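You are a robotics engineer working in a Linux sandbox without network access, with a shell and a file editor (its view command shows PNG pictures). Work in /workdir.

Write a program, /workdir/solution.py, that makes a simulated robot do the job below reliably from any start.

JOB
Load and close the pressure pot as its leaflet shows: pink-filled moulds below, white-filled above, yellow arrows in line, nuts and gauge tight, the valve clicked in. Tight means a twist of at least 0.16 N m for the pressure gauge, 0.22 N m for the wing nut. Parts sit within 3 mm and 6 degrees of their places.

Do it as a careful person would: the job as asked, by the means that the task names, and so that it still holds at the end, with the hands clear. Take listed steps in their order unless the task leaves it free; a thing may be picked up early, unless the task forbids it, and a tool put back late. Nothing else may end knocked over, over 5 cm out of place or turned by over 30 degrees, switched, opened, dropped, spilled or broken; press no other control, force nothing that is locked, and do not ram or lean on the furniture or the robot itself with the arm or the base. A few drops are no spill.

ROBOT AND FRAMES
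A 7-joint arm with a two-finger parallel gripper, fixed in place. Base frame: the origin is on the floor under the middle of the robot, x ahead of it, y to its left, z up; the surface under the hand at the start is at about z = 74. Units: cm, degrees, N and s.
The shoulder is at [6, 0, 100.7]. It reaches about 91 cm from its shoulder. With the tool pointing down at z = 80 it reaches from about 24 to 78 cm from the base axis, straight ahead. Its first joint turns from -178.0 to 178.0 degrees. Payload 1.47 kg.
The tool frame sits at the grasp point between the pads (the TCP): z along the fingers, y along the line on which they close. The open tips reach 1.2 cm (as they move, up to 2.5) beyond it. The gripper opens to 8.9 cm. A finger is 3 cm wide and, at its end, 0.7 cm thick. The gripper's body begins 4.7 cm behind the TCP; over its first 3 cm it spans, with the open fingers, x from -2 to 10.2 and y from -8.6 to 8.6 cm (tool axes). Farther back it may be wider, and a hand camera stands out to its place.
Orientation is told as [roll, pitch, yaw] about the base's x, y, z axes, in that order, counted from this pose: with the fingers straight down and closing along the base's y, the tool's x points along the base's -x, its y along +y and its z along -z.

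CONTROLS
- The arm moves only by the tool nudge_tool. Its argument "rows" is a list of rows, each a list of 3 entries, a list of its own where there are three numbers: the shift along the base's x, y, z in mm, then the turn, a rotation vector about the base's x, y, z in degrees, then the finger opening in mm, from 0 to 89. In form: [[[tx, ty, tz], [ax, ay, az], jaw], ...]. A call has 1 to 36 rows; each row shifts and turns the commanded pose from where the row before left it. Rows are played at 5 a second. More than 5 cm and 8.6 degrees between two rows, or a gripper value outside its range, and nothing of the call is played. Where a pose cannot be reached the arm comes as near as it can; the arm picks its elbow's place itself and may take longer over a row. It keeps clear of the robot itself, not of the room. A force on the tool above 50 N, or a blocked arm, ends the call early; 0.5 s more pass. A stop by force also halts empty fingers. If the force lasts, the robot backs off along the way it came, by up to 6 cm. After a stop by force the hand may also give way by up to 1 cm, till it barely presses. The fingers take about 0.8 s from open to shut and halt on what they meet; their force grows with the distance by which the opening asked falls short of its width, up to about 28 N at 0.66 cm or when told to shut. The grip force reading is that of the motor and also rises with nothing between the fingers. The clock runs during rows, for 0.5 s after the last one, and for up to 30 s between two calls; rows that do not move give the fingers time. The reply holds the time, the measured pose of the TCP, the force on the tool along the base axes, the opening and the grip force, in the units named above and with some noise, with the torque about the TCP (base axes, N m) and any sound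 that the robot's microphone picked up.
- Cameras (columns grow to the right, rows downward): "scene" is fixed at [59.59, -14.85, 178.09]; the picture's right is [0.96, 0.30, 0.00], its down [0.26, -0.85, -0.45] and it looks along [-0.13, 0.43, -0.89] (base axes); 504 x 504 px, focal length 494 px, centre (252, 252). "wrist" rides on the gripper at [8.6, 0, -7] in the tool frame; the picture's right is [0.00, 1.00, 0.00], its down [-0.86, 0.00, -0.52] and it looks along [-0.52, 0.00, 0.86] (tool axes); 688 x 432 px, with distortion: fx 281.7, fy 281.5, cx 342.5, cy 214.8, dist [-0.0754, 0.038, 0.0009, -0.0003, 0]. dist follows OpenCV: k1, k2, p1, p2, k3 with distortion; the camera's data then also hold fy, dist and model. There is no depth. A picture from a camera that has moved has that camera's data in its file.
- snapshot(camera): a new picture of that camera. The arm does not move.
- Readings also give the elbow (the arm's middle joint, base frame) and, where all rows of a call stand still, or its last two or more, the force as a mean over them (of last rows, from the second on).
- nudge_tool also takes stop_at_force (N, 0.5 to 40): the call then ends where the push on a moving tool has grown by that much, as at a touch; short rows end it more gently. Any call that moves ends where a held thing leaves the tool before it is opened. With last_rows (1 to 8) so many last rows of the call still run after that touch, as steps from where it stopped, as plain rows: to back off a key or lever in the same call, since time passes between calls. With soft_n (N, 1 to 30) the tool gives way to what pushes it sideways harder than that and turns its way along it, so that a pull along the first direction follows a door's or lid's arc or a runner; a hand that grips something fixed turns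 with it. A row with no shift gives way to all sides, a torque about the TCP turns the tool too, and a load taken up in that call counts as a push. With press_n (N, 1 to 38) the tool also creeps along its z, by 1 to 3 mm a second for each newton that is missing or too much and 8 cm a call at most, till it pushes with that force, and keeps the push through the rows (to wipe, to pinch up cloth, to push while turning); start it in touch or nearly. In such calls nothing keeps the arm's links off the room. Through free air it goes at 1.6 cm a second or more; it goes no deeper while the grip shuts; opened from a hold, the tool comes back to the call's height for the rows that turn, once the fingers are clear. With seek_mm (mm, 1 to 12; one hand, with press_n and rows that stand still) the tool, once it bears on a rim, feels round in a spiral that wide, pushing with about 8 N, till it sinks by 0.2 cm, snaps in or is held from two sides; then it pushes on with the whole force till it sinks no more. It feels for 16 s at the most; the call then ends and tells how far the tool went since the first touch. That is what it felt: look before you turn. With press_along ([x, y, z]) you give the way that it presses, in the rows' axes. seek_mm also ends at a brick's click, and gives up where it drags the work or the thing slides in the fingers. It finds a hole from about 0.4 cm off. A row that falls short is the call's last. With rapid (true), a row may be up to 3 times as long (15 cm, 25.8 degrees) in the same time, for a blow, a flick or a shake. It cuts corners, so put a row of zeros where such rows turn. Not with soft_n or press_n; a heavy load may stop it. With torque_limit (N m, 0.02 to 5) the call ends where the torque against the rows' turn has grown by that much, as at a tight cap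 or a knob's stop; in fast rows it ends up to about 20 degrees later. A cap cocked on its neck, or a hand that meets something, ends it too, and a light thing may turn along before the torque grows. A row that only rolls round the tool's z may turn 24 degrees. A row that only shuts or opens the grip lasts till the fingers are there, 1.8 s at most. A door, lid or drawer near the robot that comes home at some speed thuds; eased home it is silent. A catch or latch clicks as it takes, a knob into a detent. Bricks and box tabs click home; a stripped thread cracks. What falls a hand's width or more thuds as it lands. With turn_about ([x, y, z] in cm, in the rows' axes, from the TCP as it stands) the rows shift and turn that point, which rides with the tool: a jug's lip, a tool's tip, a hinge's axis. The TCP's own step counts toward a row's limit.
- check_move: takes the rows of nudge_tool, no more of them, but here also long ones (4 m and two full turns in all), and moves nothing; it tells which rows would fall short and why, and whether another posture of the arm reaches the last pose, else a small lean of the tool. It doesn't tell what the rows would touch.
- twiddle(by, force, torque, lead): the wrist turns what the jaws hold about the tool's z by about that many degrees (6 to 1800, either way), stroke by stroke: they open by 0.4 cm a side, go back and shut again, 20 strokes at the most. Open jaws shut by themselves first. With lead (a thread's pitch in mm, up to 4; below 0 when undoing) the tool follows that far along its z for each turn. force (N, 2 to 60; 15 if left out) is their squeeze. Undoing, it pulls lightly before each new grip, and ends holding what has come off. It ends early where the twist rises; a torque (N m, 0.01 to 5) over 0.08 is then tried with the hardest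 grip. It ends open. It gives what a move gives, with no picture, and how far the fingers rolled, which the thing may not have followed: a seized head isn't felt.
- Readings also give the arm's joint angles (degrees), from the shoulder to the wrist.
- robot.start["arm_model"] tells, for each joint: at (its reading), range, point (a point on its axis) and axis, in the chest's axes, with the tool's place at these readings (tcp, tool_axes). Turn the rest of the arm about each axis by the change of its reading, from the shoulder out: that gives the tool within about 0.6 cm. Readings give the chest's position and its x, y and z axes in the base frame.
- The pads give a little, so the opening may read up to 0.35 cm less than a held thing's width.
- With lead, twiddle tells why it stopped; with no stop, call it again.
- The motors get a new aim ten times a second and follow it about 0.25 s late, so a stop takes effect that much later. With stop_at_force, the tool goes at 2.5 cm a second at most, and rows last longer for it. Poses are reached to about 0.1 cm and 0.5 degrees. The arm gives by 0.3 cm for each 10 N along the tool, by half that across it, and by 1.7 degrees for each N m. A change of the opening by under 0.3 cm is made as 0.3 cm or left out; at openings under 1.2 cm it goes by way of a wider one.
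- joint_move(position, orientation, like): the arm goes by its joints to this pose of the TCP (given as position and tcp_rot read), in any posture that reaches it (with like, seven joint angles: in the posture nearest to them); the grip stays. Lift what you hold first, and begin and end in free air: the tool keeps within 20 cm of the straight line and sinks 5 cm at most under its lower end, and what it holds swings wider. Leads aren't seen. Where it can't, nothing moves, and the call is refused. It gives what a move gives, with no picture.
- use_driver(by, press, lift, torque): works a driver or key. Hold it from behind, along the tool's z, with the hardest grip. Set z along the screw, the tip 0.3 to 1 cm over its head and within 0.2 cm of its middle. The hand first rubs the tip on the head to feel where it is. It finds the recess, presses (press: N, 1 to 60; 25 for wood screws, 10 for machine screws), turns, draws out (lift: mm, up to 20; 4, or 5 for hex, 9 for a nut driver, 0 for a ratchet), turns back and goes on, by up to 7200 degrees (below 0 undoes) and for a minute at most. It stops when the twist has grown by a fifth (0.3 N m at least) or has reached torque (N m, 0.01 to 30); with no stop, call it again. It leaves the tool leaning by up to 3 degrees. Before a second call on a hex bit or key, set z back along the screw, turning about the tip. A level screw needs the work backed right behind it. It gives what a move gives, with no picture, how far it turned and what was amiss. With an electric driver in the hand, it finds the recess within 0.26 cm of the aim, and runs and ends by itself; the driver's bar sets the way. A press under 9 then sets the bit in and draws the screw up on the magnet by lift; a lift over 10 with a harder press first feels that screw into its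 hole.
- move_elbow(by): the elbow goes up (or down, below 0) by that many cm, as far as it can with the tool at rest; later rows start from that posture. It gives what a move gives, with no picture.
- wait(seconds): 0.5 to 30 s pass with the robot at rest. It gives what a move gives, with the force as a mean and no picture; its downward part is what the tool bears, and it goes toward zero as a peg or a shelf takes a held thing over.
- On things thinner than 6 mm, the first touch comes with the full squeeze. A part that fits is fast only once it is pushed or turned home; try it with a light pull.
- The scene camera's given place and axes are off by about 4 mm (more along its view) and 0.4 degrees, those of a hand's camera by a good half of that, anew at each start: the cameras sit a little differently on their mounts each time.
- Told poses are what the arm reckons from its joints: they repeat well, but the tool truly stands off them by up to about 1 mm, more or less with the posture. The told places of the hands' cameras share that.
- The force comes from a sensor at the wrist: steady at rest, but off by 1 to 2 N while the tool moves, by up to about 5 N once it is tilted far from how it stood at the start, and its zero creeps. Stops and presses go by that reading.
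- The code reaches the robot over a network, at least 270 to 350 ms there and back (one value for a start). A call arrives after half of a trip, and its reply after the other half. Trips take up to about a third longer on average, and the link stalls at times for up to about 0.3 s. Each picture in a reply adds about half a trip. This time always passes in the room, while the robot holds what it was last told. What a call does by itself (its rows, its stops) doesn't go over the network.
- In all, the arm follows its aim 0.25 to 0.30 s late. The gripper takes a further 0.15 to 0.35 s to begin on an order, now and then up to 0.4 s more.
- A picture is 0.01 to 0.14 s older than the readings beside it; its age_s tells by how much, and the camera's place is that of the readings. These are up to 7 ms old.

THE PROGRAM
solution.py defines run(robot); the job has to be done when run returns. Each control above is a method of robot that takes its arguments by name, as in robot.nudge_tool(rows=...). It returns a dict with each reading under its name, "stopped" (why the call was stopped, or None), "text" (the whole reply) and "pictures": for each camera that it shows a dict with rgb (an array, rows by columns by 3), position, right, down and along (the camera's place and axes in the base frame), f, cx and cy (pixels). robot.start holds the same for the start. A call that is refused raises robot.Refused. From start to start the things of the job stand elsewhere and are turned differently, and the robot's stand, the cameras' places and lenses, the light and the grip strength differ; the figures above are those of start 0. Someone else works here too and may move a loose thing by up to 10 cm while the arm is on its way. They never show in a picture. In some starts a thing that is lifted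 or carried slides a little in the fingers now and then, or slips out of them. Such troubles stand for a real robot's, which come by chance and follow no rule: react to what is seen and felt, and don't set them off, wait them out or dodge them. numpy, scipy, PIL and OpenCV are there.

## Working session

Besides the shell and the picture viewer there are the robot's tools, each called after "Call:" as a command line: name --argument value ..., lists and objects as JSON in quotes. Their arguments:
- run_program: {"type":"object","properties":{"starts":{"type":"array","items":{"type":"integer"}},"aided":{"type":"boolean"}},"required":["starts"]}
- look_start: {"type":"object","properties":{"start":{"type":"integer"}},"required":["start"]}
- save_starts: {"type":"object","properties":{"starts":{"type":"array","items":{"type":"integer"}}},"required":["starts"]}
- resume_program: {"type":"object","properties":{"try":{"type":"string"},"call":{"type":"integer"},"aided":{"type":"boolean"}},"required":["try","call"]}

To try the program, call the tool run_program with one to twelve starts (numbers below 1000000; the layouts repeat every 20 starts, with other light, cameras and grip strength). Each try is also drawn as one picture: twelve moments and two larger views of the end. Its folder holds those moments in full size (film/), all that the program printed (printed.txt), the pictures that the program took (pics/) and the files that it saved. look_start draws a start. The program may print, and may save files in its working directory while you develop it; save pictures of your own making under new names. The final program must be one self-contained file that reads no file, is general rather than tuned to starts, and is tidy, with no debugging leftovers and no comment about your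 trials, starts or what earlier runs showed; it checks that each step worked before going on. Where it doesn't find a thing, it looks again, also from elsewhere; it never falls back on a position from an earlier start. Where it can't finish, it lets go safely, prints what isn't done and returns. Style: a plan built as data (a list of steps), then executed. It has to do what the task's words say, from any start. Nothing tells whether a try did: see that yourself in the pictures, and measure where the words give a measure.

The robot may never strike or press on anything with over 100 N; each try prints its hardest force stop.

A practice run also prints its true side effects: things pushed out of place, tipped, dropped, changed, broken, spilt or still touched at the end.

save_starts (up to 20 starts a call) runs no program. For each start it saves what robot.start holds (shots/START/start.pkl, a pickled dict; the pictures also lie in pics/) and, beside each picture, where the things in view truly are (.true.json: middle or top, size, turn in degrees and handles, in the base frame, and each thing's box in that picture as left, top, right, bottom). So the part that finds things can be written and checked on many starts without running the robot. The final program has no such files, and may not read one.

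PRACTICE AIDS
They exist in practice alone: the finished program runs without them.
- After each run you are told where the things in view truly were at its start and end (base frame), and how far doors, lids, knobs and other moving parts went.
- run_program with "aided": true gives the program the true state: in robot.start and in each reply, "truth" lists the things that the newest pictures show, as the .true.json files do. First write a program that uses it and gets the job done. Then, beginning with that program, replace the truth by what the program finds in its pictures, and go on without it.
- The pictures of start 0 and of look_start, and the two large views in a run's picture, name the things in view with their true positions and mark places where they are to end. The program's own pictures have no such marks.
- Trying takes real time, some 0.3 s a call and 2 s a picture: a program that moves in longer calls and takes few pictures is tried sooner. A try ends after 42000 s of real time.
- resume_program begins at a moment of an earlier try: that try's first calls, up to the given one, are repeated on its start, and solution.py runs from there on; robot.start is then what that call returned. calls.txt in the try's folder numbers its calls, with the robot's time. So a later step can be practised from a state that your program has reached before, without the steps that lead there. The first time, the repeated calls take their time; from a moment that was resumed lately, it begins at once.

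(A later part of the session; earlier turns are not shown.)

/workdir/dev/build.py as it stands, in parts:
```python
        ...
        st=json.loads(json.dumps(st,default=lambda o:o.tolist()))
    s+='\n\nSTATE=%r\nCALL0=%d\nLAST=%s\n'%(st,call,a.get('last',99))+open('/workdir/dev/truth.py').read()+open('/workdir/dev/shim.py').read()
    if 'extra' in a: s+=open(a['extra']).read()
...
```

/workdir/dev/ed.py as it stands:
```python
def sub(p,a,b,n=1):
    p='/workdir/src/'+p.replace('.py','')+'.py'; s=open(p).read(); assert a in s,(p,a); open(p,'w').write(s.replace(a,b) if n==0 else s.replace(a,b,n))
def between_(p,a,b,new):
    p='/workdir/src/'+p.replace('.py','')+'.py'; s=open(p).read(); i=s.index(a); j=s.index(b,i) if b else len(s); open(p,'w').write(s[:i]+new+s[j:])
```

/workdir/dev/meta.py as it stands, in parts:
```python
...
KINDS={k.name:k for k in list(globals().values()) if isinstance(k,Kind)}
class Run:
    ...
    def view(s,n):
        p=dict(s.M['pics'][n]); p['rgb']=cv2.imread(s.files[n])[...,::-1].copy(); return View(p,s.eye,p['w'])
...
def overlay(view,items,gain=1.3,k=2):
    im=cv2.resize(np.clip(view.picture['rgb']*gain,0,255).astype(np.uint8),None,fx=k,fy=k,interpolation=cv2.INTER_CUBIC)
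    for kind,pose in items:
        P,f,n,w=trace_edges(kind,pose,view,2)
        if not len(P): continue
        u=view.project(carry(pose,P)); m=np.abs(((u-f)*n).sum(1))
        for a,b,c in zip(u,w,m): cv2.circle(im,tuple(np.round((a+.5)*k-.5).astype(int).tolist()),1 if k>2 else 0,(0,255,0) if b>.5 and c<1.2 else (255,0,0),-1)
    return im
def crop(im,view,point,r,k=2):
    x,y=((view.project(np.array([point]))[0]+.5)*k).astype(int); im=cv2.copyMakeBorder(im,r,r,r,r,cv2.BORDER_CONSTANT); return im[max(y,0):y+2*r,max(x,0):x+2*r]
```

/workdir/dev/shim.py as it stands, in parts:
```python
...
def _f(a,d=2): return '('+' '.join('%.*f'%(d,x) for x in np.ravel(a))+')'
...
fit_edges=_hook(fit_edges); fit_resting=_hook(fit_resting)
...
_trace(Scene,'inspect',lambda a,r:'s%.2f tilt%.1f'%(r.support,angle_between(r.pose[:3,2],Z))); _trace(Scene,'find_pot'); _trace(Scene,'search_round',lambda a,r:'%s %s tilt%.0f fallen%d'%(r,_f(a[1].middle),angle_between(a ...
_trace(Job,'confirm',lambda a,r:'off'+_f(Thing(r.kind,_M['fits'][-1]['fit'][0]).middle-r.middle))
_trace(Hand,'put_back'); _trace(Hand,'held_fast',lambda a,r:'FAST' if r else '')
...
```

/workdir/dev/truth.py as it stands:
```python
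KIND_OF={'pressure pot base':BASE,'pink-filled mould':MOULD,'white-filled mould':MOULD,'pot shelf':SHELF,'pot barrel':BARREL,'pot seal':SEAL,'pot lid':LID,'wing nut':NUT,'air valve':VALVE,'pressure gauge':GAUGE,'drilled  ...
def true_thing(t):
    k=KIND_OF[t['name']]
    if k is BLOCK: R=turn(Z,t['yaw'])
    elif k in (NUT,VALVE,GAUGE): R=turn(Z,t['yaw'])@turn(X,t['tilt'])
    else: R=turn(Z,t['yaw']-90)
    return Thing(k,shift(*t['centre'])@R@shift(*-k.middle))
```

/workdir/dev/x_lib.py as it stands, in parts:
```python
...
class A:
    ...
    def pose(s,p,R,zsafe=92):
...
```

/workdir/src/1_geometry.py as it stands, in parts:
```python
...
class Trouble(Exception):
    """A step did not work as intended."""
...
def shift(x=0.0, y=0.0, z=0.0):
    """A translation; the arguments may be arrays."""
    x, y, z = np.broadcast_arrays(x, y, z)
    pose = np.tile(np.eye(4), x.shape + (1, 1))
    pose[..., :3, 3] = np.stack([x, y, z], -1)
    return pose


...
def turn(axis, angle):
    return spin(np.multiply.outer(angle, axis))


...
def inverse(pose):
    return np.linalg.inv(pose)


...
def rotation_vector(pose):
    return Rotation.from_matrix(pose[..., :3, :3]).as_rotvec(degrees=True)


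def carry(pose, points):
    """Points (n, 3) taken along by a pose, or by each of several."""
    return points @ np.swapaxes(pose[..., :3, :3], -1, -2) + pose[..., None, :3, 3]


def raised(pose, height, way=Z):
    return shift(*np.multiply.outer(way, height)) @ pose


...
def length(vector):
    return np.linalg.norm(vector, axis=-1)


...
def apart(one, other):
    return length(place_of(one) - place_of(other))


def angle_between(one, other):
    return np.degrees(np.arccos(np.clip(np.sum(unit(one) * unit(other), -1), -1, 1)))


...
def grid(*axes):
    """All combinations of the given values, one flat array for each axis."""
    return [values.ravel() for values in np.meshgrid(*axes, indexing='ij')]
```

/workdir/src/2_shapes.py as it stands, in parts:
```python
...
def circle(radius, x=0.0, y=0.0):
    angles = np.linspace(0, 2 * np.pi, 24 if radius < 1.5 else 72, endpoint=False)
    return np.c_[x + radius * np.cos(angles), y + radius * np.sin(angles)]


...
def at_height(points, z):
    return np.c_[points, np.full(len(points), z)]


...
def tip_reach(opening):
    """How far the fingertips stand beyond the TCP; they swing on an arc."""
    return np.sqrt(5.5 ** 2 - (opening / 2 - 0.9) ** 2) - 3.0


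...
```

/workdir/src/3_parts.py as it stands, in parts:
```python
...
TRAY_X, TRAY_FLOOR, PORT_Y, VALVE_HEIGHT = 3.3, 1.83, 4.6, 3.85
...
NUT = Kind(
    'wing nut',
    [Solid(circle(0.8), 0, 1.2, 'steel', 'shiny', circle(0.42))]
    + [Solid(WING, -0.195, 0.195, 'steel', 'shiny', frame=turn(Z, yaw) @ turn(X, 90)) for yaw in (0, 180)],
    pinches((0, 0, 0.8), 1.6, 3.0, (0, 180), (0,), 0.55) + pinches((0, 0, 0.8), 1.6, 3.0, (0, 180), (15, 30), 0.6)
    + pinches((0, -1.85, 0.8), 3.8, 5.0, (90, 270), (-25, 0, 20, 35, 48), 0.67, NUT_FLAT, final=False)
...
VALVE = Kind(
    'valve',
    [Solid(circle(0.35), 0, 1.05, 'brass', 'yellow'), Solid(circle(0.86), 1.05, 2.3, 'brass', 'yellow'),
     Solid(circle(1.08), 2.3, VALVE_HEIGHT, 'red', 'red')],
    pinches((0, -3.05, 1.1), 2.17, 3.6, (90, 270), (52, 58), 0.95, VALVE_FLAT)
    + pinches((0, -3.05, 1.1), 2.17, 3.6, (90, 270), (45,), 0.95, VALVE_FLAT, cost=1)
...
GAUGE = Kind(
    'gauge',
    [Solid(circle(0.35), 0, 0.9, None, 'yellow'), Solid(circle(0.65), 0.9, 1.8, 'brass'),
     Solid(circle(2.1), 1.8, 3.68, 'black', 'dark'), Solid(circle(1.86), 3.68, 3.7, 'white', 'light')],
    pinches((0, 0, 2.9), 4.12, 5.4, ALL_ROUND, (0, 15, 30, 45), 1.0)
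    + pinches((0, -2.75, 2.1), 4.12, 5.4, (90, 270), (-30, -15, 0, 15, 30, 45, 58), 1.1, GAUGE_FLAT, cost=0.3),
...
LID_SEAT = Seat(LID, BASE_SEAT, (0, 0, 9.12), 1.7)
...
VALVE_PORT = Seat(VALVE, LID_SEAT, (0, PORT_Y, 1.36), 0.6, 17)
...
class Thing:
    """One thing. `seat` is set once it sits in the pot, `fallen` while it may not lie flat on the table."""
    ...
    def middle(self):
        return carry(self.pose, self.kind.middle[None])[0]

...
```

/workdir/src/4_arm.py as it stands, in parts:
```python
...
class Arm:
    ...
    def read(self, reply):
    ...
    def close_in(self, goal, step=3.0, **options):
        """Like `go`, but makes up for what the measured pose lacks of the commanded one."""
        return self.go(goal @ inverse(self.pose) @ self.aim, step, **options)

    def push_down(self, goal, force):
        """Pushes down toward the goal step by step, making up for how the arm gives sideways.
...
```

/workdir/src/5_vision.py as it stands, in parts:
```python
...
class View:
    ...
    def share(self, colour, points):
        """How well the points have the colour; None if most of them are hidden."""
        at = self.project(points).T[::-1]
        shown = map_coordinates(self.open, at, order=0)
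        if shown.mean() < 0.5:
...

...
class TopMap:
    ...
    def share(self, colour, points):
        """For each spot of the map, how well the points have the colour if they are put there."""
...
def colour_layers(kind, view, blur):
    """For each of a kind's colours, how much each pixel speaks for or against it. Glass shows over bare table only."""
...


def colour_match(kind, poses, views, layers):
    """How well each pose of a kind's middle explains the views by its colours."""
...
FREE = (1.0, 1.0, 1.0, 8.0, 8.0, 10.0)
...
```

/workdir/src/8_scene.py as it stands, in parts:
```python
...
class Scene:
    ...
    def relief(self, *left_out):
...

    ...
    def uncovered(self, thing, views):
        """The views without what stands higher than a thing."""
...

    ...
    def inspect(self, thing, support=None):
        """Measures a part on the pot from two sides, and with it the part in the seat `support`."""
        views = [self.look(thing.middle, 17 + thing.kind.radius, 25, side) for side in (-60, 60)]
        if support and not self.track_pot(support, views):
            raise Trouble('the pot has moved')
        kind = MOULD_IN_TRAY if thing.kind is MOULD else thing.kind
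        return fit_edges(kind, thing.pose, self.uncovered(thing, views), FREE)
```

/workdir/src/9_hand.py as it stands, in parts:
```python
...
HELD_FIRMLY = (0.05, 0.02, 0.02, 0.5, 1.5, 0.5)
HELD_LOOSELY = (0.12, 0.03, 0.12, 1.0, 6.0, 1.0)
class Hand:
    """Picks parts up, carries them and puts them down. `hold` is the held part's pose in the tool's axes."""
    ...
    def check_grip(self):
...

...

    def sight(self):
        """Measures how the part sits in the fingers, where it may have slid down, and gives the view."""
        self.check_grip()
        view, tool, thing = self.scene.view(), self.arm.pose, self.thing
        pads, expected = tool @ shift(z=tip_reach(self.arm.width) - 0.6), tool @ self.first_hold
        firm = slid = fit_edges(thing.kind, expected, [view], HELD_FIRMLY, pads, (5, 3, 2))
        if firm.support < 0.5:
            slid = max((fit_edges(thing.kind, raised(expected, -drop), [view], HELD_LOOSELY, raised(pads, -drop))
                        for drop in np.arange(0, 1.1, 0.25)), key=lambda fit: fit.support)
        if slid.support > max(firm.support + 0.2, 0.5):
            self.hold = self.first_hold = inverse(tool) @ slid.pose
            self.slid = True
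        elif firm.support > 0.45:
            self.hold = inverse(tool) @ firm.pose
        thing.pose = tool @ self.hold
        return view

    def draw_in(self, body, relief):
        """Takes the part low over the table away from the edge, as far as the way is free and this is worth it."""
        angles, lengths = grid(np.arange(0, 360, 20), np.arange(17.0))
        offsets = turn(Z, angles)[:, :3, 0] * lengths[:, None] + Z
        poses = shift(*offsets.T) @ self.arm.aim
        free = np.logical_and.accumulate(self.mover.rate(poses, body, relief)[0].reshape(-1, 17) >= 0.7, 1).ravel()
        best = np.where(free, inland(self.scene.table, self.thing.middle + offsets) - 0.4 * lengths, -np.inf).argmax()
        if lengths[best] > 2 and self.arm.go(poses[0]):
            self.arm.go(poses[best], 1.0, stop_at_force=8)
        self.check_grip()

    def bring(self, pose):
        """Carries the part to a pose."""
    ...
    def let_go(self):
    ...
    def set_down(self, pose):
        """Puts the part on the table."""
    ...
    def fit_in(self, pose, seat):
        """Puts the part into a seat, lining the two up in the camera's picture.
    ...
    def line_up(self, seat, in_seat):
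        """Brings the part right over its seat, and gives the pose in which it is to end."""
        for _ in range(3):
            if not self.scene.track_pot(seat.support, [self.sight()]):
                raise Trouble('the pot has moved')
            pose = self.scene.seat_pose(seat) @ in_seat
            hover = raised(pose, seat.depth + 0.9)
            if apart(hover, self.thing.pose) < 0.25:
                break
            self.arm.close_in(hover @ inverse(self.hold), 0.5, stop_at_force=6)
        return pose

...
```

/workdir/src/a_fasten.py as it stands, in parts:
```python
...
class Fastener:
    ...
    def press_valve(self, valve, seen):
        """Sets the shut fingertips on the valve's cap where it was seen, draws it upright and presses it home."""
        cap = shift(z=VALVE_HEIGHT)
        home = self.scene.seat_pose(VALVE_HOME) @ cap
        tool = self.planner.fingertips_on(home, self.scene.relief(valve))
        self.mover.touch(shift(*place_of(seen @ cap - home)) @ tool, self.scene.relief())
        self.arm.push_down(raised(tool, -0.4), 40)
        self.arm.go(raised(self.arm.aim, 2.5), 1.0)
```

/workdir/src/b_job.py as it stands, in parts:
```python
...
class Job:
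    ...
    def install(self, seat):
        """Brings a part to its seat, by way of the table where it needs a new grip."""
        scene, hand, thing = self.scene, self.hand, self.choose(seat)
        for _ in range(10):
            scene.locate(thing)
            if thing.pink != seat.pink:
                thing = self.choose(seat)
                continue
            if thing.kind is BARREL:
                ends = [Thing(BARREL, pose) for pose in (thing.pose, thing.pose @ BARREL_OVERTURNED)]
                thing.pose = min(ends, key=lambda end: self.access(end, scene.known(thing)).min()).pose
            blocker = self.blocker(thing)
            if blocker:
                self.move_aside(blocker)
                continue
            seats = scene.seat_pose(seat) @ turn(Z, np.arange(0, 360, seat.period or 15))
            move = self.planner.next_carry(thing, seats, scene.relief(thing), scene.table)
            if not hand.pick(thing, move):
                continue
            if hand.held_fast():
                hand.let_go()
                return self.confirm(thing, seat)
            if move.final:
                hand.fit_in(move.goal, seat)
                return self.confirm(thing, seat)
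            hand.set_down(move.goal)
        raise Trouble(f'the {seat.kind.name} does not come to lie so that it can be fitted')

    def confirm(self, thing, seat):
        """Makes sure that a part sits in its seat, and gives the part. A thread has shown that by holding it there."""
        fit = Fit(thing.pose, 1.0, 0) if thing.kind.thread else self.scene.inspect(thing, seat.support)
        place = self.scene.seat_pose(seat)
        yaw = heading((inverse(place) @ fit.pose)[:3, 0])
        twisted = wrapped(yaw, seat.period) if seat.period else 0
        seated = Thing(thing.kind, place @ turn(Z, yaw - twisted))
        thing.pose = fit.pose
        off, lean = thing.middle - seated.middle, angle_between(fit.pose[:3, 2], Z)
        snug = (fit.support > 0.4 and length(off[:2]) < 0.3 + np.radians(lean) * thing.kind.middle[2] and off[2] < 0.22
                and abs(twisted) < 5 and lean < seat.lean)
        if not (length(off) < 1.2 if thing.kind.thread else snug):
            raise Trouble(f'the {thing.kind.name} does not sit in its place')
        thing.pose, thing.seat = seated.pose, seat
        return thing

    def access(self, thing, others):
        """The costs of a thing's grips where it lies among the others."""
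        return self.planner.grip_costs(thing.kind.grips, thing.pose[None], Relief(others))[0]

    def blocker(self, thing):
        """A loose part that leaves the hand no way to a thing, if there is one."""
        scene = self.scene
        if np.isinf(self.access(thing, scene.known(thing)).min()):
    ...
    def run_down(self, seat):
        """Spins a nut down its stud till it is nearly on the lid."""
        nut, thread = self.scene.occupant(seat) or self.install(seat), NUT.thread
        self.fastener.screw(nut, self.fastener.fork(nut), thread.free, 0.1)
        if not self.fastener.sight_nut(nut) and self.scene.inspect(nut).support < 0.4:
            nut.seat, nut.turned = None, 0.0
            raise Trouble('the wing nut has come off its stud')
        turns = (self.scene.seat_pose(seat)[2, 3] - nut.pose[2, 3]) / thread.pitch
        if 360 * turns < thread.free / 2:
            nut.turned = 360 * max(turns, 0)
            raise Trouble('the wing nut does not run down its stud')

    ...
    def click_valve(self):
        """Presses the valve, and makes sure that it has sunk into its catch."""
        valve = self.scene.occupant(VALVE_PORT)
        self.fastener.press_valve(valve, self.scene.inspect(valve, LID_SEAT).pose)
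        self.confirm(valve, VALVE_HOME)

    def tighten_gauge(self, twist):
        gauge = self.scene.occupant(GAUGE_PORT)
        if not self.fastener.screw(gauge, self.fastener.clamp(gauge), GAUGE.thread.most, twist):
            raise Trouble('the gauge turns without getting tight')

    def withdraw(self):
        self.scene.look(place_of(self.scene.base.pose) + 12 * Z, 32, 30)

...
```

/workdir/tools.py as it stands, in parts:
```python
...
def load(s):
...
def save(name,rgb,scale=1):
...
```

View /workdir/view/a.png

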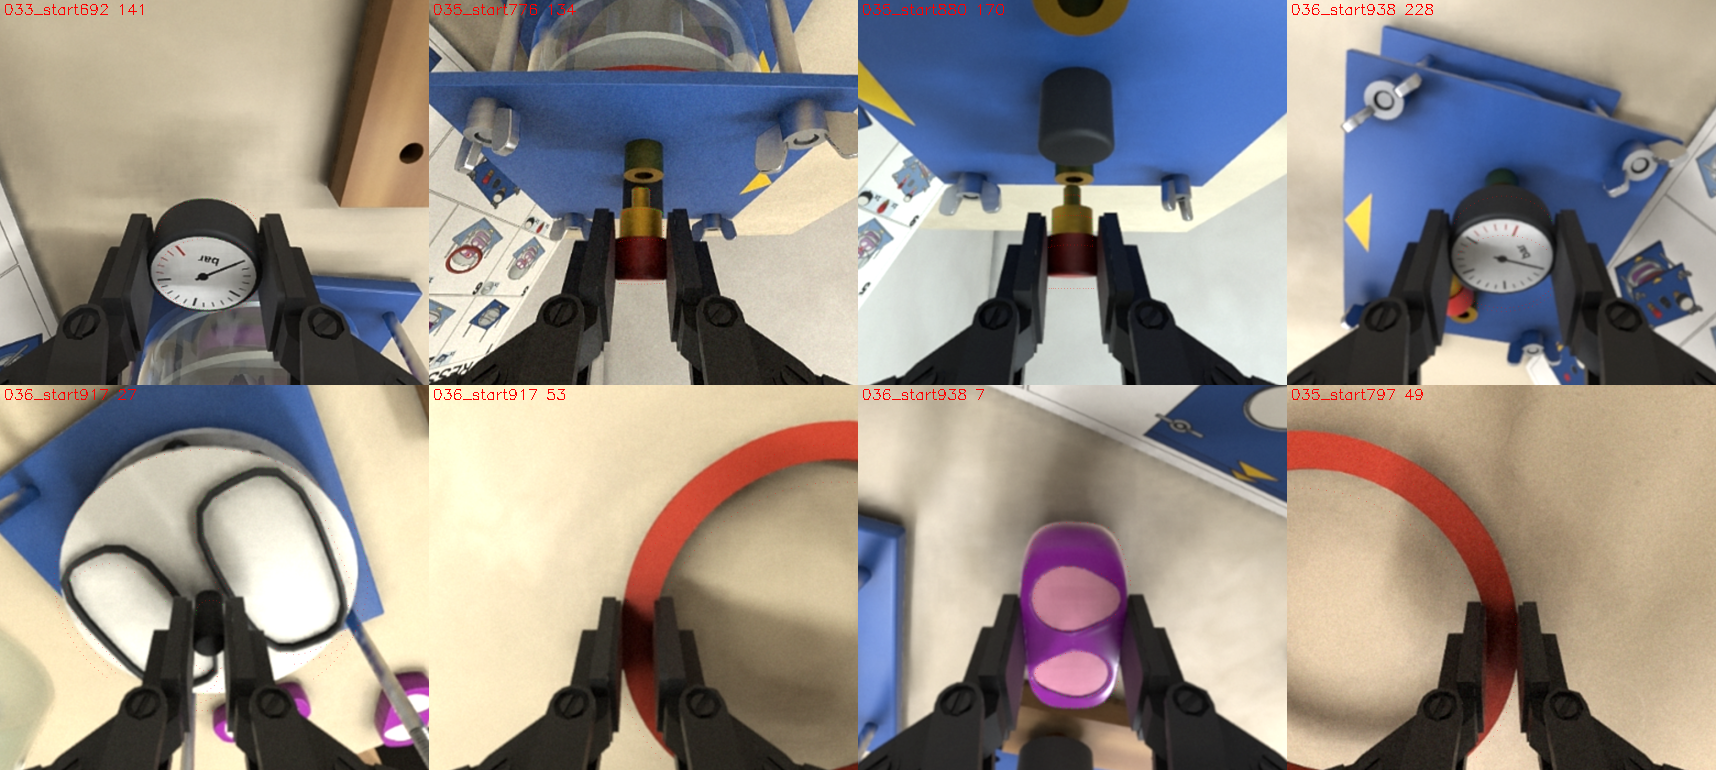

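```bash
cd /workdir && cat > /tmp/a.py <<'E'
import glob,pickle,re
for d in sorted(glob.glob('/workdir/runs/0[23][0-9]_*')):
    try: M=pickle.load(open(d+'/meta.pkl','rb'))
    except Exception: continue
    C=M['calls']; ks=sorted(C)
    for a,b in zip(ks,ks[1:]):
        o=C[b][2]
        if 'snap' in o['text'] or 'passed its limit' in str(o['stopped']):
            print(d[-14:],b,'before F%.0f'%C[a][2]['ft_force'][2],'after F%.0f'%o['ft_force'][2],'dz%.2f'%(o['position'][2]-C[a][2]['position'][2]),'snap' if 'snap' in o['text'] else '', 'seek' if 'seek_mm' in C[b][1] else '',str(o['stopped'] or '')[:170] if 'limit' in str(o['stopped']) else '')
E
python3 /tmp/a.py | cut -c1-250; echo; awk '/^STEP 25/{f=1} f&&/= screw/{print FILENAME,$0} /^STEP 26/{f=0}' runs/0[23]*/log.txt | awk '{printf "%s ",$NF}'; echo; awk '/^STEP 21/{f=1} f&&/= screw/{print FILENAME,$0} /^STEP 22/{f=0}' runs/03*/log.txt | awk '{print $NF}' | sort -n | awk '{printf "%s ",$1}'; grep -n "def touch" -A16 src/6_room.py
```

```text
uns/020_start9 1246 before F14 after F1 dz-0.47 snap  stopped in row 5: the force on the tool passed its limit at 50 N (the readings are from after the stop); the commanded pose is now the measured one
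uns/021_start9 1232 before F22 after F20 dz-0.39 snap  
uns/022_start1 1247 before F23 after F21 dz-0.38 snap  
ns/022_start13 1136 before F21 after F20 dz-0.41 snap  
uns/022_start4 1061 before F0 after F1 dz-0.65 snap seek 
uns/022_start7 1235 before F-0 after F0 dz-0.90 snap seek 
s/027_start111 1045 before F21 after F20 dz-0.40 snap  
s/027_start132 1307 before F20 after F18 dz-0.36 snap  
s/027_start154 1163 before F16 after F13 dz-0.41 snap  
s/027_start176 1080 before F11 after F12 dz-0.20 snap  
s/027_start197 1094 before F10 after F12 dz-0.22 snap  
ns/027_start48 1196 before F22 after F20 dz-0.37 snap  
ns/027_start69 1195 before F23 after F21 dz-0.39 snap  
ns/027_start90 1336 before F20 after F18 dz-0.41 snap  
s/028_start260 442 before F0 after F2 dz-2.93   stopped in row 1: the force on the tool passed its limit at 64 N (the readings are from after the stop); the commanded pose is now the measured one
s/028_start323 1443 before F-1 after F-1 dz1.02   stopped in row 1: the force on the tool passed its limit at 50 N (the readings are from after the stop); the commanded pose is now the measured one
s/031_start400 1187 before F12 after F14 dz-0.18 snap  
s/031_start421 1168 before F18 after F16 dz-0.45 snap  
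s/031_start442 1242 before F11 after F11 dz-0.29 snap  
s/031_start484 1036 before F11 after F12 dz-0.08 snap  
s/031_start505 1084 before F20 after F17 dz-0.38 snap  
s/031_start526 1154 before F24 after F23 dz-0.39 snap  
s/031_start547 1080 before F21 after F21 dz-0.38 snap  
s/033_start608 1186 before F15 after F13 dz-0.36 snap  
s/033_start629 1186 before F14 after F12 dz-0.38 snap  
s/033_start671 1143 before F21 after F20 dz-0.40 snap  
s/033_start692 1169 before F20 after F18 dz-0.42 snap  
s/033_start713 1193 before F12 after F12 dz-0.21 snap  
s/033_start734 1136 before F20 after F18 dz-0.39 snap  
s/035_start776 1066 before F16 after F14 dz-0.41 snap  
s/035_start797 1084 before F17 after F16 dz-0.38 snap  
s/035_start839 1167 before F21 after F20 dz-0.37 snap  
s/035_start850 1214 before F21 after F20 dz-0.40 snap  
s/035_start875 1248 before F22 after F21 dz-0.41 snap  
s/035_start880 1190 before F17 after F16 dz-0.41 snap  
s/035_start901 19 before F0 after F1 dz-0.71   stopped in row 7: the force on the tool passed its limit at 50 N (the readings are from after the stop); the commanded pose is now the measured one
s/035_start901 1213 before F22 after F19 dz-0.44 snap  
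/036_start1005 1197 before F20 after F17 dz-0.39 snap  
/036_start1026 1221 before F18 after F17 dz-0.40 snap  
/036_start1047 1175 before F21 after F0 dz-0.33 snap  stopped in row 1: the force on the tool passed its limit at 50 N (the readings are from after the stop); the commanded pose is now the measured one
s/036_start917 1229 before F23 after F0 dz-0.34 snap  stopped in row 1: the force on the tool passed its limit at 50 N (the readings are from after the stop); the commanded pose is now the measured one
s/036_start942 1135 before F17 after F1 dz-0.37 snap  stopped in row 1: the force on the tool passed its limit at 50 N (the readings are from after the stop); the commanded pose is now the measured one
s/036_start963 1161 before F24 after F23 dz-0.41 snap  
s/036_start984 1108 before F18 after F17 dz-0.36 snap  

1071 1072 1074 1068 1073 1076 1076 1073 1071 1091 1075 1074 1075 1071 1132 1075 1088 1088 1088 1074 1130 1091 1072 1089 1098 1069 1076 1073 1090 1088 1087 1070 1095 1074 1072 1072 1072 1074 1074 1072 
2159 2160 2161 2161 2162 2162 2163 2163 2163 2163 2168 2168 2168 2168 2169 2169 2170 2175 2176 2179 2179 2179 2179 2182 2184 2184 2185 2185 2186 2187 2188 2189 2189 2196 2205 2209 2215 2215 2217 2218 2219 2219 2221 2221 2221 2222 2222 2223 2223 2223 2223 2224 2224 2224 2225 2225 2226 2227 2227 2227 2228 2229 2229 2233 2235 2235 2235 2236 2236 2238 2238 2239 2239 2240 2240 2242 2243 2244 2244 2244 2245 2245 2245 2246 2246 2247 2247 2247 2247 2248 2248 2254 2259 2261 2264 2265 2266 2267 2267 2267 2268 2296 2300 2301 2304 2306 2310 2311 2317 2319 2320 2321 2322 2326 2327 2327 142:    def touch(self, tool, relief):
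143-        """Feels with the shut fingertips for a surface that they would meet at a pose. Gives how much higher it is."""
144-        self.travel(raised(tool, 1.5), relief, opening=0.0)
145-        self.arm.close_in(raised(tool, 0.7))
146-        self.arm.close_in(raised(tool, -0.6), 0.08, stop_at_force=4)
147-        return self.arm.pose[2, 3] - tool[2, 3]
148-
149-    def viewpoint(self, target, distance, relief, slant=0, side=0):
150-        """A free pose from which the wrist camera sees the target, about `slant` degrees off the vertical
151-        and turned about `side` degrees from the outward direction."""
152-        outward = heading(target - self.chain.shoulder)
153-        yaw, lean, scale = grid(np.arange(-150, 151, 15), [-30, -15, 0, 15, 30], [1, 1.2, 1.5])
154-        poses = turn(Z, outward + 180 + yaw) @ turn(Y, 31 - lean) @ HAND_DOWN
155-        cameras = poses @ CAMERA
156-        poses[:, :3, 3] = target - cameras[:, :3, 2] * distance * scale[:, None] - place_of(cameras)
157-        margin, _, spare = self.rate(poses, hand_skin(WIDE_OPEN), relief)
158-        cost = np.abs(yaw - side) / 60 + np.abs(lean - slant) / 20 + 4 * (scale - 1) + 10 / np.maximum(spare, 1)
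```

```bash
cd /workdir && cat > /tmp/a.py <<'E'
exec(open('/workdir/dev/meta.py').read())
import collections
out=collections.defaultdict(list)
for d in sorted(glob.glob('/workdir/runs/03[1356]_*')):
    try: R=Run(d.split('/')[-1])
    except Exception as e: continue
    for i,f in enumerate(R.fits):
        if f['who']=='inspect' and f['kind'] in('valve',):
            kind=KINDS[f['kind']]; R.eye.mount=f['mount']; views=[R.view(n) for n in f['pics']]; pose=f['fit'][0]
            layers=[colour_layers(kind,v,0.5) for v in views]
            c=colour_match(kind,(pose@shift(*kind.middle))[None],views,layers)[0]
            cap=carry(pose,at_height(circle(0.8),VALVE_HEIGHT))
            red=[v.share('red',cap) or 0 for v in views]
            out[f['kind']].append((round(f['fit'][1],2),round(c,2),round(min(red),2),d[-12:],i))
for k,v in out.items():
    v.sort(); print(k,v[:10]); print(sorted(x[1] for x in v)); print(sorted(x[2] for x in v))
E
cat /tmp/a.py | dev/v | sed 's/np.float[0-9]*//g'; cat src/7_planner.py
```

```text
valve [(0.48, (0.03), (0.0), '036_start938', 176), (0.49, (0.03), (0.0), '036_start938', 173), (0.5, (0.03), (0.0), '036_start938', 178), (0.51, (0.59), (0.46), '036_start938', 171), (0.56, (0.82), (0.97), '036_start938', 169), (0.73, (0.25), (1.0), '033_start692', 136), (0.74, (0.2), (0.99), '031_start505', 222), (0.74, (0.21), (0.99), '031_start505', 224), (0.74, (0.41), (0.98), '035_start797', 141), (0.75, (0.37), (0.99), '035_start880', 177)]
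[(0.03), (0.03), (0.03), (0.12), (0.12), (0.16), (0.17), (0.18), (0.19), (0.19), (0.19), (0.2), (0.2), (0.21), (0.22), (0.23), (0.23), (0.24), (0.24), (0.24), (0.24), (0.25), (0.25), (0.25), (0.26), (0.26), (0.26), (0.26), (0.27), (0.27), (0.29), (0.31), (0.31), (0.31), (0.31), (0.32), (0.35), (0.36), (0.36), (0.37), (0.37), (0.37), (0.37), (0.38), (0.39), (0.39), (0.39), (0.4), (0.4), (0.4), (0.41), (0.41), (0.41), (0.41), (0.42), (0.42), (0.43), (0.43), (0.43), (0.44), (0.44), (0.45), (0.45), (0.45), (0.45), (0.45), (0.46), (0.47), (0.47), (0.47), (0.48), (0.48), (0.49), (0.49), (0.5), (0.52), (0.54), (0.55), (0.57), (0.57), (0.59), (0.65), (0.67), (0.72), (0.75), (0.82)]
[(0.0), (0.0), (0.0), (0.46), (0.97), (0.97), (0.97), (0.97), (0.98), (0.98), (0.98), (0.98), (0.98), (0.98), (0.98), (0.98), (0.98), (0.98), (0.98), (0.98), (0.98), (0.98), (0.98), (0.99), (0.99), (0.99), (0.99), (0.99), (0.99), (0.99), (0.99), (0.99), (0.99), (0.99), (0.99), (0.99), (0.99), (0.99), (0.99), (0.99), (0.99), (0.99), (0.99), (0.99), (0.99), (0.99), (0.99), (0.99), (0.99), (0.99), (0.99), (0.99), (0.99), (0.99), (1.0), (1.0), (1.0), (1.0), (1.0), (1.0), (1.0), (1.0), (1.0), (1.0), (1.0), (1.0), (1.0), (1.0), (1.0), (1.0), (1.0), (1.0), (1.0), (1.0), (1.0), (1.0), (1.0), (1.0), (1.0), (1.0), (1.0), (1.0), (1.0), (1.0), (1.0), (1.0)]
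# ---------------------------------------------------------------- choosing grips

Carry = namedtuple('Carry', 'grip goal final')
CARRY_COST = 3.0
PRESSES = pinches((0, 0, 0), 0.0, 0.0, ALL_ROUND, (0, 15, 30), 0.0)


def inland(table, points):
    """How far points lie inside the table's outline, counted up to where nothing that falls would roll off."""
    return np.minimum([cv2.pointPolygonTest(table, point[:2].tolist(), True) for point in points], 15.0)


class Planner:
    """Finds how to bring a part to its seat: at once, or by putting it down and taking it anew.

    `shunned` holds the tool's poses at which taking or placing a part has failed.
    """

    def __init__(self, mover):
        self.mover = mover
        self.shunned = []

    def grip_costs(self, grips, poses, relief):
        """The cost of each grip (columns) on a part at each pose (rows); infinite where it can't be done."""
        tools = poses[:, None] @ np.array([grip.pose for grip in grips])
        usable = (tools[..., 2, 2] < -0.42) & (np.abs(tools[..., 2, 1]) < 0.3)
        costs = np.full(usable.shape, np.inf)
        openings = np.array([grip.opening for grip in grips])
        for opening in np.unique(openings):
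            chosen = usable & (openings == opening)
            if chosen.any():
                margin, joints, spare = self.mover.rate(tools[chosen], hand_skin(opening), relief)
                tight = np.interp(margin, Relief.MARGINS, (3.0, 1.0, 0.3, 0.0, 0.0))
                awkward = 12 / np.maximum(spare, 1) + np.abs(joints[:, 4]) / 120
                costs[chosen] = np.where(margin < 0, np.inf, tight + awkward)
        tilt, slant = angle_between(tools[..., :3, 2], -Z), angle_between(place_of(tools @ CAMERA - tools), Z)
        costs += np.maximum(tilt - 45, 0) / 15 + np.maximum(slant - 70, 0) / 15
        for failed in self.shunned:
            costs += 2 * ((apart(tools, failed) < 1) & (angle_between(tools[..., :3, 0], failed[:3, 0]) < 10))
        return costs

    def fingertips_on(self, spot, relief):
        """The best pose of the tool for setting the shut fingertips on a spot."""
        costs = self.grip_costs(PRESSES, raised(spot, 0.5)[None], relief)[0] + [press.cost for press in PRESSES]
        if not np.isfinite(costs.min()):
            raise Trouble('the spot to be touched is out of reach')
        return spot @ PRESSES[costs.argmin()].pose

    def free_spots(self, kind, relief, table):
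        """A few roomy spots on the table, well within reach."""
        points = np.c_[tuple(grid(np.arange(-20, 80, 2.0), np.arange(-60, 80, 2.0)))]
        reach = length(points - self.mover.chain.shoulder[:2])
        depth = inland(table, points)
        low, tall = (cv2.distanceTransform((relief.layers[0] * relief.STEP <= height).astype(np.uint8), cv2.DIST_L2, 3)
                     [relief.cells(points)] * relief.CELL for height in (0, 4))
        worth = np.minimum(low, 9) + np.minimum(tall, 20) / 2 + depth - np.abs(reach - 52) / 3
        worth[(low < kind.radius + 1) | (depth < kind.radius * 0.7)] = -np.inf
        spots = []
        while len(spots) < 3 and np.isfinite(worth.max()):
            spots.append(points[worth.argmax()])
            worth[length(points - spots[-1]) < 7] = -np.inf
        return spots

    def stages(self, thing, lies, relief, table):
        """Poses at roomy spots for a thing that lies in one of the given ways, turned any way."""
        return np.array([shift(*spot, TABLE) @ turn(Z, yaw) @ lie for spot in self.free_spots(thing.kind, relief, table)
                         for lie in lies for yaw in range(0, 360, 20)]).reshape(-1, 4, 4)

    def relocation(self, thing, relief, table):
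        """A carry that only brings a thing to a roomy spot, if need be in a rough grip.

        A small thing that stands askew or on its head is tipped over there, if the hand can do so.
        """
        kind, middle = thing.kind, thing.middle
        lie = shift(-middle[0], -middle[1], -thing.lowest) @ thing.pose
        grips, lies = list(kind.grips), [lie]
        if kind.small:
            grips += pinches((0, 0, 1.1), 0.0, round(2 * kind.radius + 0.7, 1), ALL_ROUND, (-20, 0, 20, 35, 50, 62),
                             0.95, lie, cost=3, final=False)
        if kind.small and (thing.askew or lie[2, 2] < -0.9):
            tipped = [turn(axis, 75 if kind is GAUGE else 55) @ lie for axis in (X, Y, -X, -Y)]
            lies += [raised(pose, 0.6 - Thing(kind, pose).lowest) for pose in tipped]
        stages = self.stages(thing, lies, relief, table)
        if not len(stages):
            raise Trouble('there is no room on the table')
        unchanged = np.isclose(stages[:, 2, 2], lie[2, 2])
        costs = (self.grip_costs(grips, thing.pose[None], relief) + self.grip_costs(grips, stages, relief)
                 + [grip.cost for grip in grips] + 10 * unchanged[:, None])
        goal, grip = np.unravel_index(costs.argmin(), costs.shape)
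        if not np.isfinite(costs[goal, grip]):
            raise Trouble(f'there is no way to take hold of the {kind.name}')
        return Carry(grips[grip], stages[goal], False)

    def next_carry(self, thing, seats, relief, table):
        """The first carry of the cheapest way from where the thing lies to one of the poses `seats`.

        What lies askew is first laid flat, and a larger part is never tipped farther than it lies.
        """
        kind = thing.kind
        own = np.array([grip.cost for grip in kind.grips]) + CARRY_COST
        here = self.grip_costs(kind.grips, thing.pose[None], relief)[0] + own
        seated = self.grip_costs(kind.grips, seats, relief) + [0 if grip.final else np.inf for grip in kind.grips]
        direct = here + seated + 4 * CARRY_COST * (thing.fallen and thing.pose[2, 2] < 0.97)
        options = [(direct, seats, True)]
        rests = [rest @ shift(*-kind.middle * [1, 1, 0]) for rest in kind.stages
                 if kind.small or rest[2, 2] > thing.pose[2, 2] - 0.5]
        stages = self.stages(thing, rests, relief, table) if direct.min() > 3 * CARRY_COST else []
        if len(stages):
            staged = self.grip_costs(kind.grips, stages, relief)
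            to_go = (staged + own + seated.min(0)).min(1)
            for _ in range(2):
                to_go = np.minimum(to_go, (staged + own + (staged + to_go[:, None]).min(0)).min(1))
            options.append((here + staged + (to_go + apart(stages, thing.pose) / 50)[:, None], stages, False))
        costs, goals, final = min(options, key=lambda option: option[0].min())
        goal, grip = np.unravel_index(costs.argmin(), costs.shape)
        if not np.isfinite(costs[goal, grip]):
            return self.relocation(thing, relief, table)
        return Carry(kind.grips[grip], goals[goal], final)
```

```bash
cd /workdir && rm -rf /tmp/src_backup_5 && cp -r src /tmp/src_backup_5 && cat dev/ed.py && cat > /tmp/e.py <<'E'
exec(open('/workdir/dev/ed.py').read())
sub('8_scene.py','''        return fit_edges(kind, thing.pose, self.uncovered(thing, views), FREE)
''','''        fit = fit_edges(kind, thing.pose, self.uncovered(thing, views), FREE)
        if kind is VALVE:
            cap = carry(fit.pose, at_height(circle(0.8), VALVE_HEIGHT))
            return fit._replace(support=fit.support * min(view.share('red', cap) or 0 for view in views))
        return fit
''')
sub('8_scene.py','''"""Measures a part on the pot from two sides, and with it the part in the seat `support`."""''',
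'''"""Measures a part on the pot from two sides, and with it the part in the seat `support`.

        The valve's outline is much like that of its empty port, so its red cap has to show too.
        """''')
between_('9_hand.py','    def sight(self):','    def draw_in(','''    def sight(self):
        """Measures how the part sits in the fingers, where it may have slid down or swung round, and gives the view."""
        self.check_grip()
        view, tool, thing = self.scene.view(), self.arm.pose, self.thing
        pads, expected = tool @ shift(z=tip_reach(self.arm.width) - 0.6), tool @ self.first_hold

        def best_fit(swings):
            starts = [(pads @ turn(Y, swing) @ inverse(pads) @ expected, -drop)
                      for swing, drop in zip(*grid(swings, np.arange(0, 1.1, 0.25)))]
            return max((fit_edges(thing.kind, raised(pose, rise), [view], HELD_LOOSELY, raised(pads, rise))
                        for pose, rise in starts), key=lambda fit: fit.support)

        firm = fit_edges(thing.kind, expected, [view], HELD_FIRMLY, pads, (5, 3, 2))
        slid = best_fit([0]) if firm.support < 0.5 else firm
        if thing.kind.small and max(firm.support, slid.support) < 0.45:
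            slid = best_fit(np.arange(-60, 61, 12))
        if slid.support > max(firm.support + 0.2, 0.5):
            self.hold = self.first_hold = inverse(tool) @ slid.pose
            self.slid = True
        elif firm.support > 0.45:
            self.hold = inverse(tool) @ firm.pose
        thing.pose = tool @ self.hold
        return view

''')
sub('9_hand.py','''            if apart(hover, self.thing.pose) < 0.25:
                break
            self.arm.close_in(''','''            if angle_between(hover[:3, 2], self.thing.pose[:3, 2]) > 12:
                self.bring(hover)
            elif apart(hover, self.thing.pose) < 0.25:
                break
            self.arm.close_in(''')
sub('b_job.py','''                hand.let_go()
                return self.confirm(thing, seat)
            if move.final:
                hand.fit_in(move.goal, seat)
                return self.confirm(thing, seat)
            hand.set_down(move.goal)
''','''                hand.let_go()
            elif move.final:
                hand.fit_in(move.goal, seat)
            else:
                hand.set_down(move.goal)
                continue
            return self.confirm(thing, seat)
''')
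sub('b_job.py','''"""Makes sure that a part sits in its seat, and gives the part. A thread has shown that by holding it there."""''',
'''"""Makes sure that a part sits in its seat, and gives its pose there as seen.

        A thread has shown that by holding the part. One that is missed in its own seat counts as loose again.
        """''')
sub('b_job.py','''        snug = (fit.support > 0.4 and length(off[:2]) < 0.3 + np.radians(lean) * thing.kind.middle[2] and off[2] < 0.22
                and abs(twisted) < 5 and lean < seat.lean)
        if not (length(off) < 1.2 if thing.kind.thread else snug):
            raise Trouble(f'the {thing.kind.name} does not sit in its place')
        thing.pose, thing.seat = seated.pose, seat
        return thing
''','''        snug = (fit.support > 0.4 and length(off[:2]) < 0.3 + np.radians(lean) * thing.kind.middle[2]
                and -0.8 < off[2] < 0.22 and abs(twisted) < 5 and lean < seat.lean)
        if not (length(off) < 1.2 if thing.kind.thread else snug):
            thing.seat = None if thing.seat is seat else thing.seat
            raise Trouble(f'the {thing.kind.name} does not sit in its place')
        thing.pose, thing.seat = seated.pose, seat
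        return fit.pose

    def occupant(self, seat):
        """The part in a seat. It is put there first if it is missing."""
        if not self.scene.occupant(seat):
            self.install(seat)
        return self.scene.occupant(seat)
''')
sub('b_job.py','self.scene.occupant(seat) or self.install(seat), NUT.thread','self.occupant(seat), NUT.thread')
sub('b_job.py','''        valve = self.scene.occupant(VALVE_PORT)
        self.fastener.press_valve(valve, self.scene.inspect(valve, LID_SEAT).pose)
''','''        valve = self.occupant(VALVE_PORT)
        self.fastener.press_valve(valve, self.confirm(valve, VALVE_PORT))
''')
sub('b_job.py','''            raise Trouble('the gauge turns without getting tight')
''','''            raise Trouble('the gauge turns without getting tight')
        if gauge.turned < GAUGE.thread.free:
            raise Trouble('the gauge binds before it is down')
''')
sub('a_fasten.py','''@ tool, self.scene.relief())
        self.arm.push_down(raised(tool, -0.4), 40)
''','''@ tool, self.scene.relief())
        if not self.arm.stopped:
            raise Trouble('the valve is not felt where it was seen')
        self.arm.push_down(raised(tool, -0.4), 40)
''')
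E
python3 /tmp/e.py && python3 dev/build.py && grep -h "= touch" runs/03*/log.txt | awk '{print $3}' | sort -n | tr '\n' ' '; grep -h "= confirm" runs/03*/log.txt | sed 's/[()]/ /g' | awk '{print $NF}' | sort -n | awk '{a[NR]=$1} END{for(i=1;i<=14;i++)printf "%s ",a[i]; print "...",a[NR-2],a[NR-1],a[NR]}'; sed -n 1,141p src/6_room.py
```

```text
def sub(p,a,b,n=1):
    p='/workdir/src/'+p.replace('.py','')+'.py'; s=open(p).read(); assert a in s,(p,a); open(p,'w').write(s.replace(a,b) if n==0 else s.replace(a,b,n))
def between_(p,a,b,new):
    p='/workdir/src/'+p.replace('.py','')+'.py'; s=open(p).read(); i=s.index(a); j=s.index(b,i) if b else len(s); open(p,'w').write(s[:i]+new+s[j:])
-0.737 -0.156 -0.076 -0.076 -0.066 -0.056 -0.046 -0.046 -0.046 -0.036 -0.036 -0.036 -0.026 -0.026 -0.026 -0.026 -0.026 -0.026 -0.026 -0.026 -0.026 -0.026 -0.026 -0.016 -0.016 -0.016 -0.016 -0.006 -0.006 0.001 0.004 0.004 0.004 0.004 0.064 0.072 0.135 0.154 0.154 0.155 0.176 0.176 0.184 0.190 0.192 0.197 0.198 0.201 0.203 0.207 0.215 0.218 0.218 0.233 0.233 0.238 0.239 0.251 0.265 0.267 0.277 0.280 0.291 0.302 -1.45 -1.45 -1.45 -1.45 -1.45 -1.45 -1.45 -1.45 -1.45 -1.45 -1.45 -1.45 -1.45 -1.45 ... 0.10 0.13 0.14
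# ---------------------------------------------------------------- free space

class Relief:
    """The heights of the known things over the table, widened by several margins."""

    CELL, STEP = 0.2, 0.125
    CORNER, SIZE = np.array([-50.0, -90.0]), (900, 1100)
    MARGINS = (0.0, 0.3, 0.7, 1.5, 3.0)

    def __init__(self, things):
        heights = np.zeros(self.SIZE, np.uint8)
        for thing in things:
            points = carry(thing.pose, thing.kind.skin)
            levels = np.clip(np.round((points[:, 2] - TABLE) / self.STEP), 1, 220).astype(np.uint8)
            np.maximum.at(heights, self.cells(points), levels)
        self.layers = []
        for margin in self.MARGINS:
            size = 2 * int(np.ceil(margin / self.CELL)) + 1
            wide = cv2.dilate(heights, cv2.getStructuringElement(cv2.MORPH_ELLIPSE, (size, size)))
            self.layers.append(np.where(wide > 0, wide + np.uint8(margin / self.STEP), 0))

    def cells(self, points):
        index = ((points[..., :2] - self.CORNER) / self.CELL).astype(np.int32)
        return np.clip(index[..., 0], 0, self.SIZE[0] - 1), np.clip(index[..., 1], 0, self.SIZE[1] - 1)

    def height(self, points):
        """The height of the highest thing under the points."""
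        return TABLE + self.STEP * self.layers[0][self.cells(points)].max()

    def margin(self, points):
        """The widest margin that each set of points (n, m, 3) keeps; -1 where it would touch."""
        result = np.full(len(points), -1.0)
        cells, levels = self.cells(points), (points[..., 2] - TABLE) / self.STEP
        for margin, layer in zip(self.MARGINS, self.layers):
            result[np.all(levels > layer[cells] + 0.7, 1)] = margin
        return result


BALL = np.vstack([[0, 0, -1.0], at_height(circle(0.7)[::3], -0.7), at_height(circle(1.0)[::2], 0.0)])


def link_points(chain, joints):
    """Points under the wrist and the forearm."""
    places = chain.forward(joints)[1]
    centres = np.stack([places[:, 6], places[:, 5], (places[:, 5] * 2 + places[:, 3]) / 3], 1)
    return (centres[:, :, None] + 5.5 * BALL).reshape(len(joints), -1, 3)


class Mover:
    """Moves the hand through the free space over the table."""

    def __init__(self, arm):
        self.arm, self.chain = arm, arm.chain

    def rate(self, poses, hand, relief):
        """The margin that the arm keeps at each pose, its joint angles there and their degrees to spare."""
        joints, spare = self.chain.solve(poses)
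        margin = np.full(len(poses), -1.0)
        for batch in np.array_split(np.flatnonzero(spare > 8), len(poses) // 400 + 1):
            if len(batch):
                points = np.concatenate([carry(poses[batch], hand), link_points(self.chain, joints[batch])], 1)
                margin[batch] = relief.margin(points)
        return margin, joints, spare

    def ascents(self, pose, joints, heights):
        """For each height, a pose over this one that the arm reaches (drawn in if need be), or None."""
        level, pull = grid(heights, [0, 3, 6, 10, 15])
        inward = unit((self.chain.shoulder - place_of(pose)) * [1, 1, 0])
        poses = shift(pull * inward[0], pull * inward[1], np.maximum(level - pose[2, 3], 0)) @ pose
        solved, spare = self.chain.solve(poses, joints)
        good = (spare > np.clip(self.chain.spare(joints) - 1, 0, 3)).reshape(len(heights), -1)
        first = np.arange(len(heights)) * good.shape[1] + good.argmax(1)
        return [(poses[i], solved[i]) if ok else None for i, ok in zip(first, good.any(1))]

    def knee(self, pose, joints):
        """How far the arm reaches straight up from a pose, 3 cm at the most."""
        rises = np.array([3.0, 2.0, 1.0, 0.0])
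        return rises[np.argmax((self.chain.solve(raised(pose, rises), joints)[1] > 3) | (rises == 0))]

    def way_up(self, pose, knee, top):
        """Poses from a low pose to one over it, straight up as far as the knee."""
        bend = raised(pose, min(top[2, 3] - pose[2, 3], knee))
        legs = [self.arm.steps_to(a, b, 2.0) for a, b in ((pose, bend), (bend, top)) if apart(a, b) > 0.01]
        return np.concatenate([[pose]] + legs)

    def route(self, goal, relief, body):
        """The lowest way up, across by the joints, and down on which the points `body` keep well clear."""
        joints, spare = self.chain.solve(goal[None])
        if spare[0] < 0:
            raise Trouble('the place is out of reach')
        heights, best = TABLE + np.arange(8, 40, 2.0), None
        knees = self.knee(self.arm.aim, self.arm.joints), self.knee(goal, joints[0])
        ups, downs = self.ascents(self.arm.aim, self.arm.joints, heights), self.ascents(goal, joints[0], heights)
        for up, down in zip(ups, downs):
            if up is None or down is None:
                continue
            rise, fall = self.way_up(self.arm.aim, knees[0], up[0]), self.way_up(goal, knees[1], down[0])
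            path = np.linspace(up[1], down[1], int(np.abs(up[1] - down[1]).max() / 2) + 8)
            points = np.concatenate([carry(self.chain.forward(path)[0], body), link_points(self.chain, path)], 1)
            margin = min(relief.margin(points).min(), (points[..., 2].min() - TABLE) / 5)
            slanted = [pose for way in (rise, fall) for pose in way if length(place_of(pose - way[0])[:2]) > 0.1]
            if slanted:
                margin = min(margin, 2 * relief.margin(carry(np.array(slanted), body)).min())
            if best is None or margin > best[0]:
                best = margin, rise[1:], path, fall[-2::-1]
            if margin >= 1.5:
                break
        if best is None or best[0] < 0.3:
            raise Trouble('there is no free way for the arm')
        return best[1:]

    def cross(self, path):
        """Follows a line in the joints, in pieces on which the tool stays near its chord. True if no stop came.

        A short piece that the robot refuses is gone by rows instead, for which it picks the posture itself.
        """
        poses = self.chain.forward(path)[0]
        places, half = place_of(poses), len(path) // 2
        bulge = length(places - np.linspace(places[0], places[-1], len(path))).max()
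        if bulge < 16 and places[:, 2].min() > places[[0, -1], 2].min() - 3:
            try:
                return self.arm.swing(poses[-1], path[-1])
            except self.arm.robot.Refused:
                if half < 6:
                    return self.arm.go(poses[-1], stop_at_force=12)
        return self.cross(path[:half + 1]) and self.cross(path[half:])

    def travel(self, goal, relief, opening=None, load=None):
        """Takes the hand to the goal: empty, with the jaws going to `opening`, or with the points `load` in it."""
        arm = self.arm
        body = hand_skin(round(arm.width, 1) if opening is None else max(opening, arm.jaw))
        rise, path, fall = self.route(goal, relief, body if load is None else np.vstack([body, load]))
        done = arm.follow(rise)
        if done and opening is not None and opening > arm.jaw:
            arm.set_jaw(opening)
        done = done and self.cross(path)
        if done and opening is not None and opening < arm.jaw:
            arm.set_jaw(opening)
        if not (done and arm.follow(fall, stop_at_force=12)):
            raise Trouble(arm.stopped)
```

```bash
cd /workdir && python3 - <<'E'
p='/workdir/dev/shim.py'; s=open(p).read()
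s=s.replace("""'off'+_f(Thing(r.kind,_M['fits'][-1]['fit'][0]).middle-r.middle))""","""a[1].kind.name+' off'+_f(Thing(a[1].kind,r).middle-a[1].middle))""")
open(p,'w').write(s)
E
awk '/> confirm/{k=$3} /= confirm/{gsub(/[()]/," "); if(k!="wing"&&k!="gauge") print k,$NF}' runs/03*/log.txt | sort -k1,1 -k2,2n | awk '{if($1!=k){if(k)print k,lo,lo2,hi; k=$1;lo=$2;n=0} n++; if(n==2)lo2=$2; hi=$2} END{print k,lo,lo2,hi}'
cat > /tmp/a.py <<'E'
exec(open('/workdir/dev/meta.py').read())
import time,types
ims=[]
for d in sorted(glob.glob('/workdir/runs/0[23][0-9]_*')):
    try: R=Run(d.split('/')[-1])
    except Exception as e: continue
    for i,f in enumerate(R.fits):
        if f['who']=='sight' and f['kind'] in('valve','gauge','wing nut') and f['fit'][1]<0.45:
            kind=KINDS[f['kind']]; R.eye.mount=f['mount']; n=f['pics'][0]; v=R.view(n); P=R.M['pics'][n]
            h=Hand.__new__(Hand); h.scene=types.SimpleNamespace(view=lambda:v); h.arm=types.SimpleNamespace(pose=P['tool'],width=P['w']); h.check_grip=lambda:0
            h.thing=Thing(kind,f['pose']); h.hold=h.first_hold=inverse(P['tool'])@f['pose']; h.slid=False
            t=time.process_time(); h.sight(); t=time.process_time()-t
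            ch=inverse(P['tool'])@h.thing.pose@inverse(f['pose'])@P['tool']
            s=fit_edges(kind,h.thing.pose,[v],HELD_FIRMLY,None,(2,)).support
            print(d[-13:],i,f['kind'],'firm%.2f'%f['fit'][1],'slid',h.slid,'s%.2f'%s,np.round(rotation_vector(ch),0),np.round(h.thing.middle-Thing(kind,f['pose']).middle,2),'%.1fs'%t, None if f['err'] is None else np.round(f['err'][:3]+h.thing.middle-Thing(kind,f['fit'][0]).middle,2))
            im=crop(overlay(v,[(kind,h.thing.pose)],1.3,2),v,h.thing.middle,110,2).copy(); cv2.putText(im,'%s %d'%(d[-7:],i),(3,14),0,.5,(255,0,0),1); ims.append(im)
while len(ims)%8: ims.append(0*ims[0])
T.save('a.png',np.vstack([np.hstack(ims[i:i+8]) for i in range(0,len(ims),8)]))
E
cat /tmp/a.py | dev/v
```

```text
barrel -0.02 -0.01 0.07
lid -0.09 -0.08 -0.00
mould -0.07 -0.06 0.13
seal -0.17 -0.16 -0.02
shelf 0.01 0.01 0.14
valve -1.45 -0.34 0.07Traceback (most recent call last):
  File "/tmp/v_13708.py", line 12, in <module>
    kind=KINDS[f['kind']]; R.eye.mount=f['mount']; n=f['pics'][0]; v=R.view(n); P=R.M['pics'][n]
                                                                     ~~~~~~^^^
  File "<string>", line 10, in view
KeyError: 1165
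```

View /workdir/view/a.png

```text
The path /workdir/view/a.png does not exist. Please provide a valid path.
```

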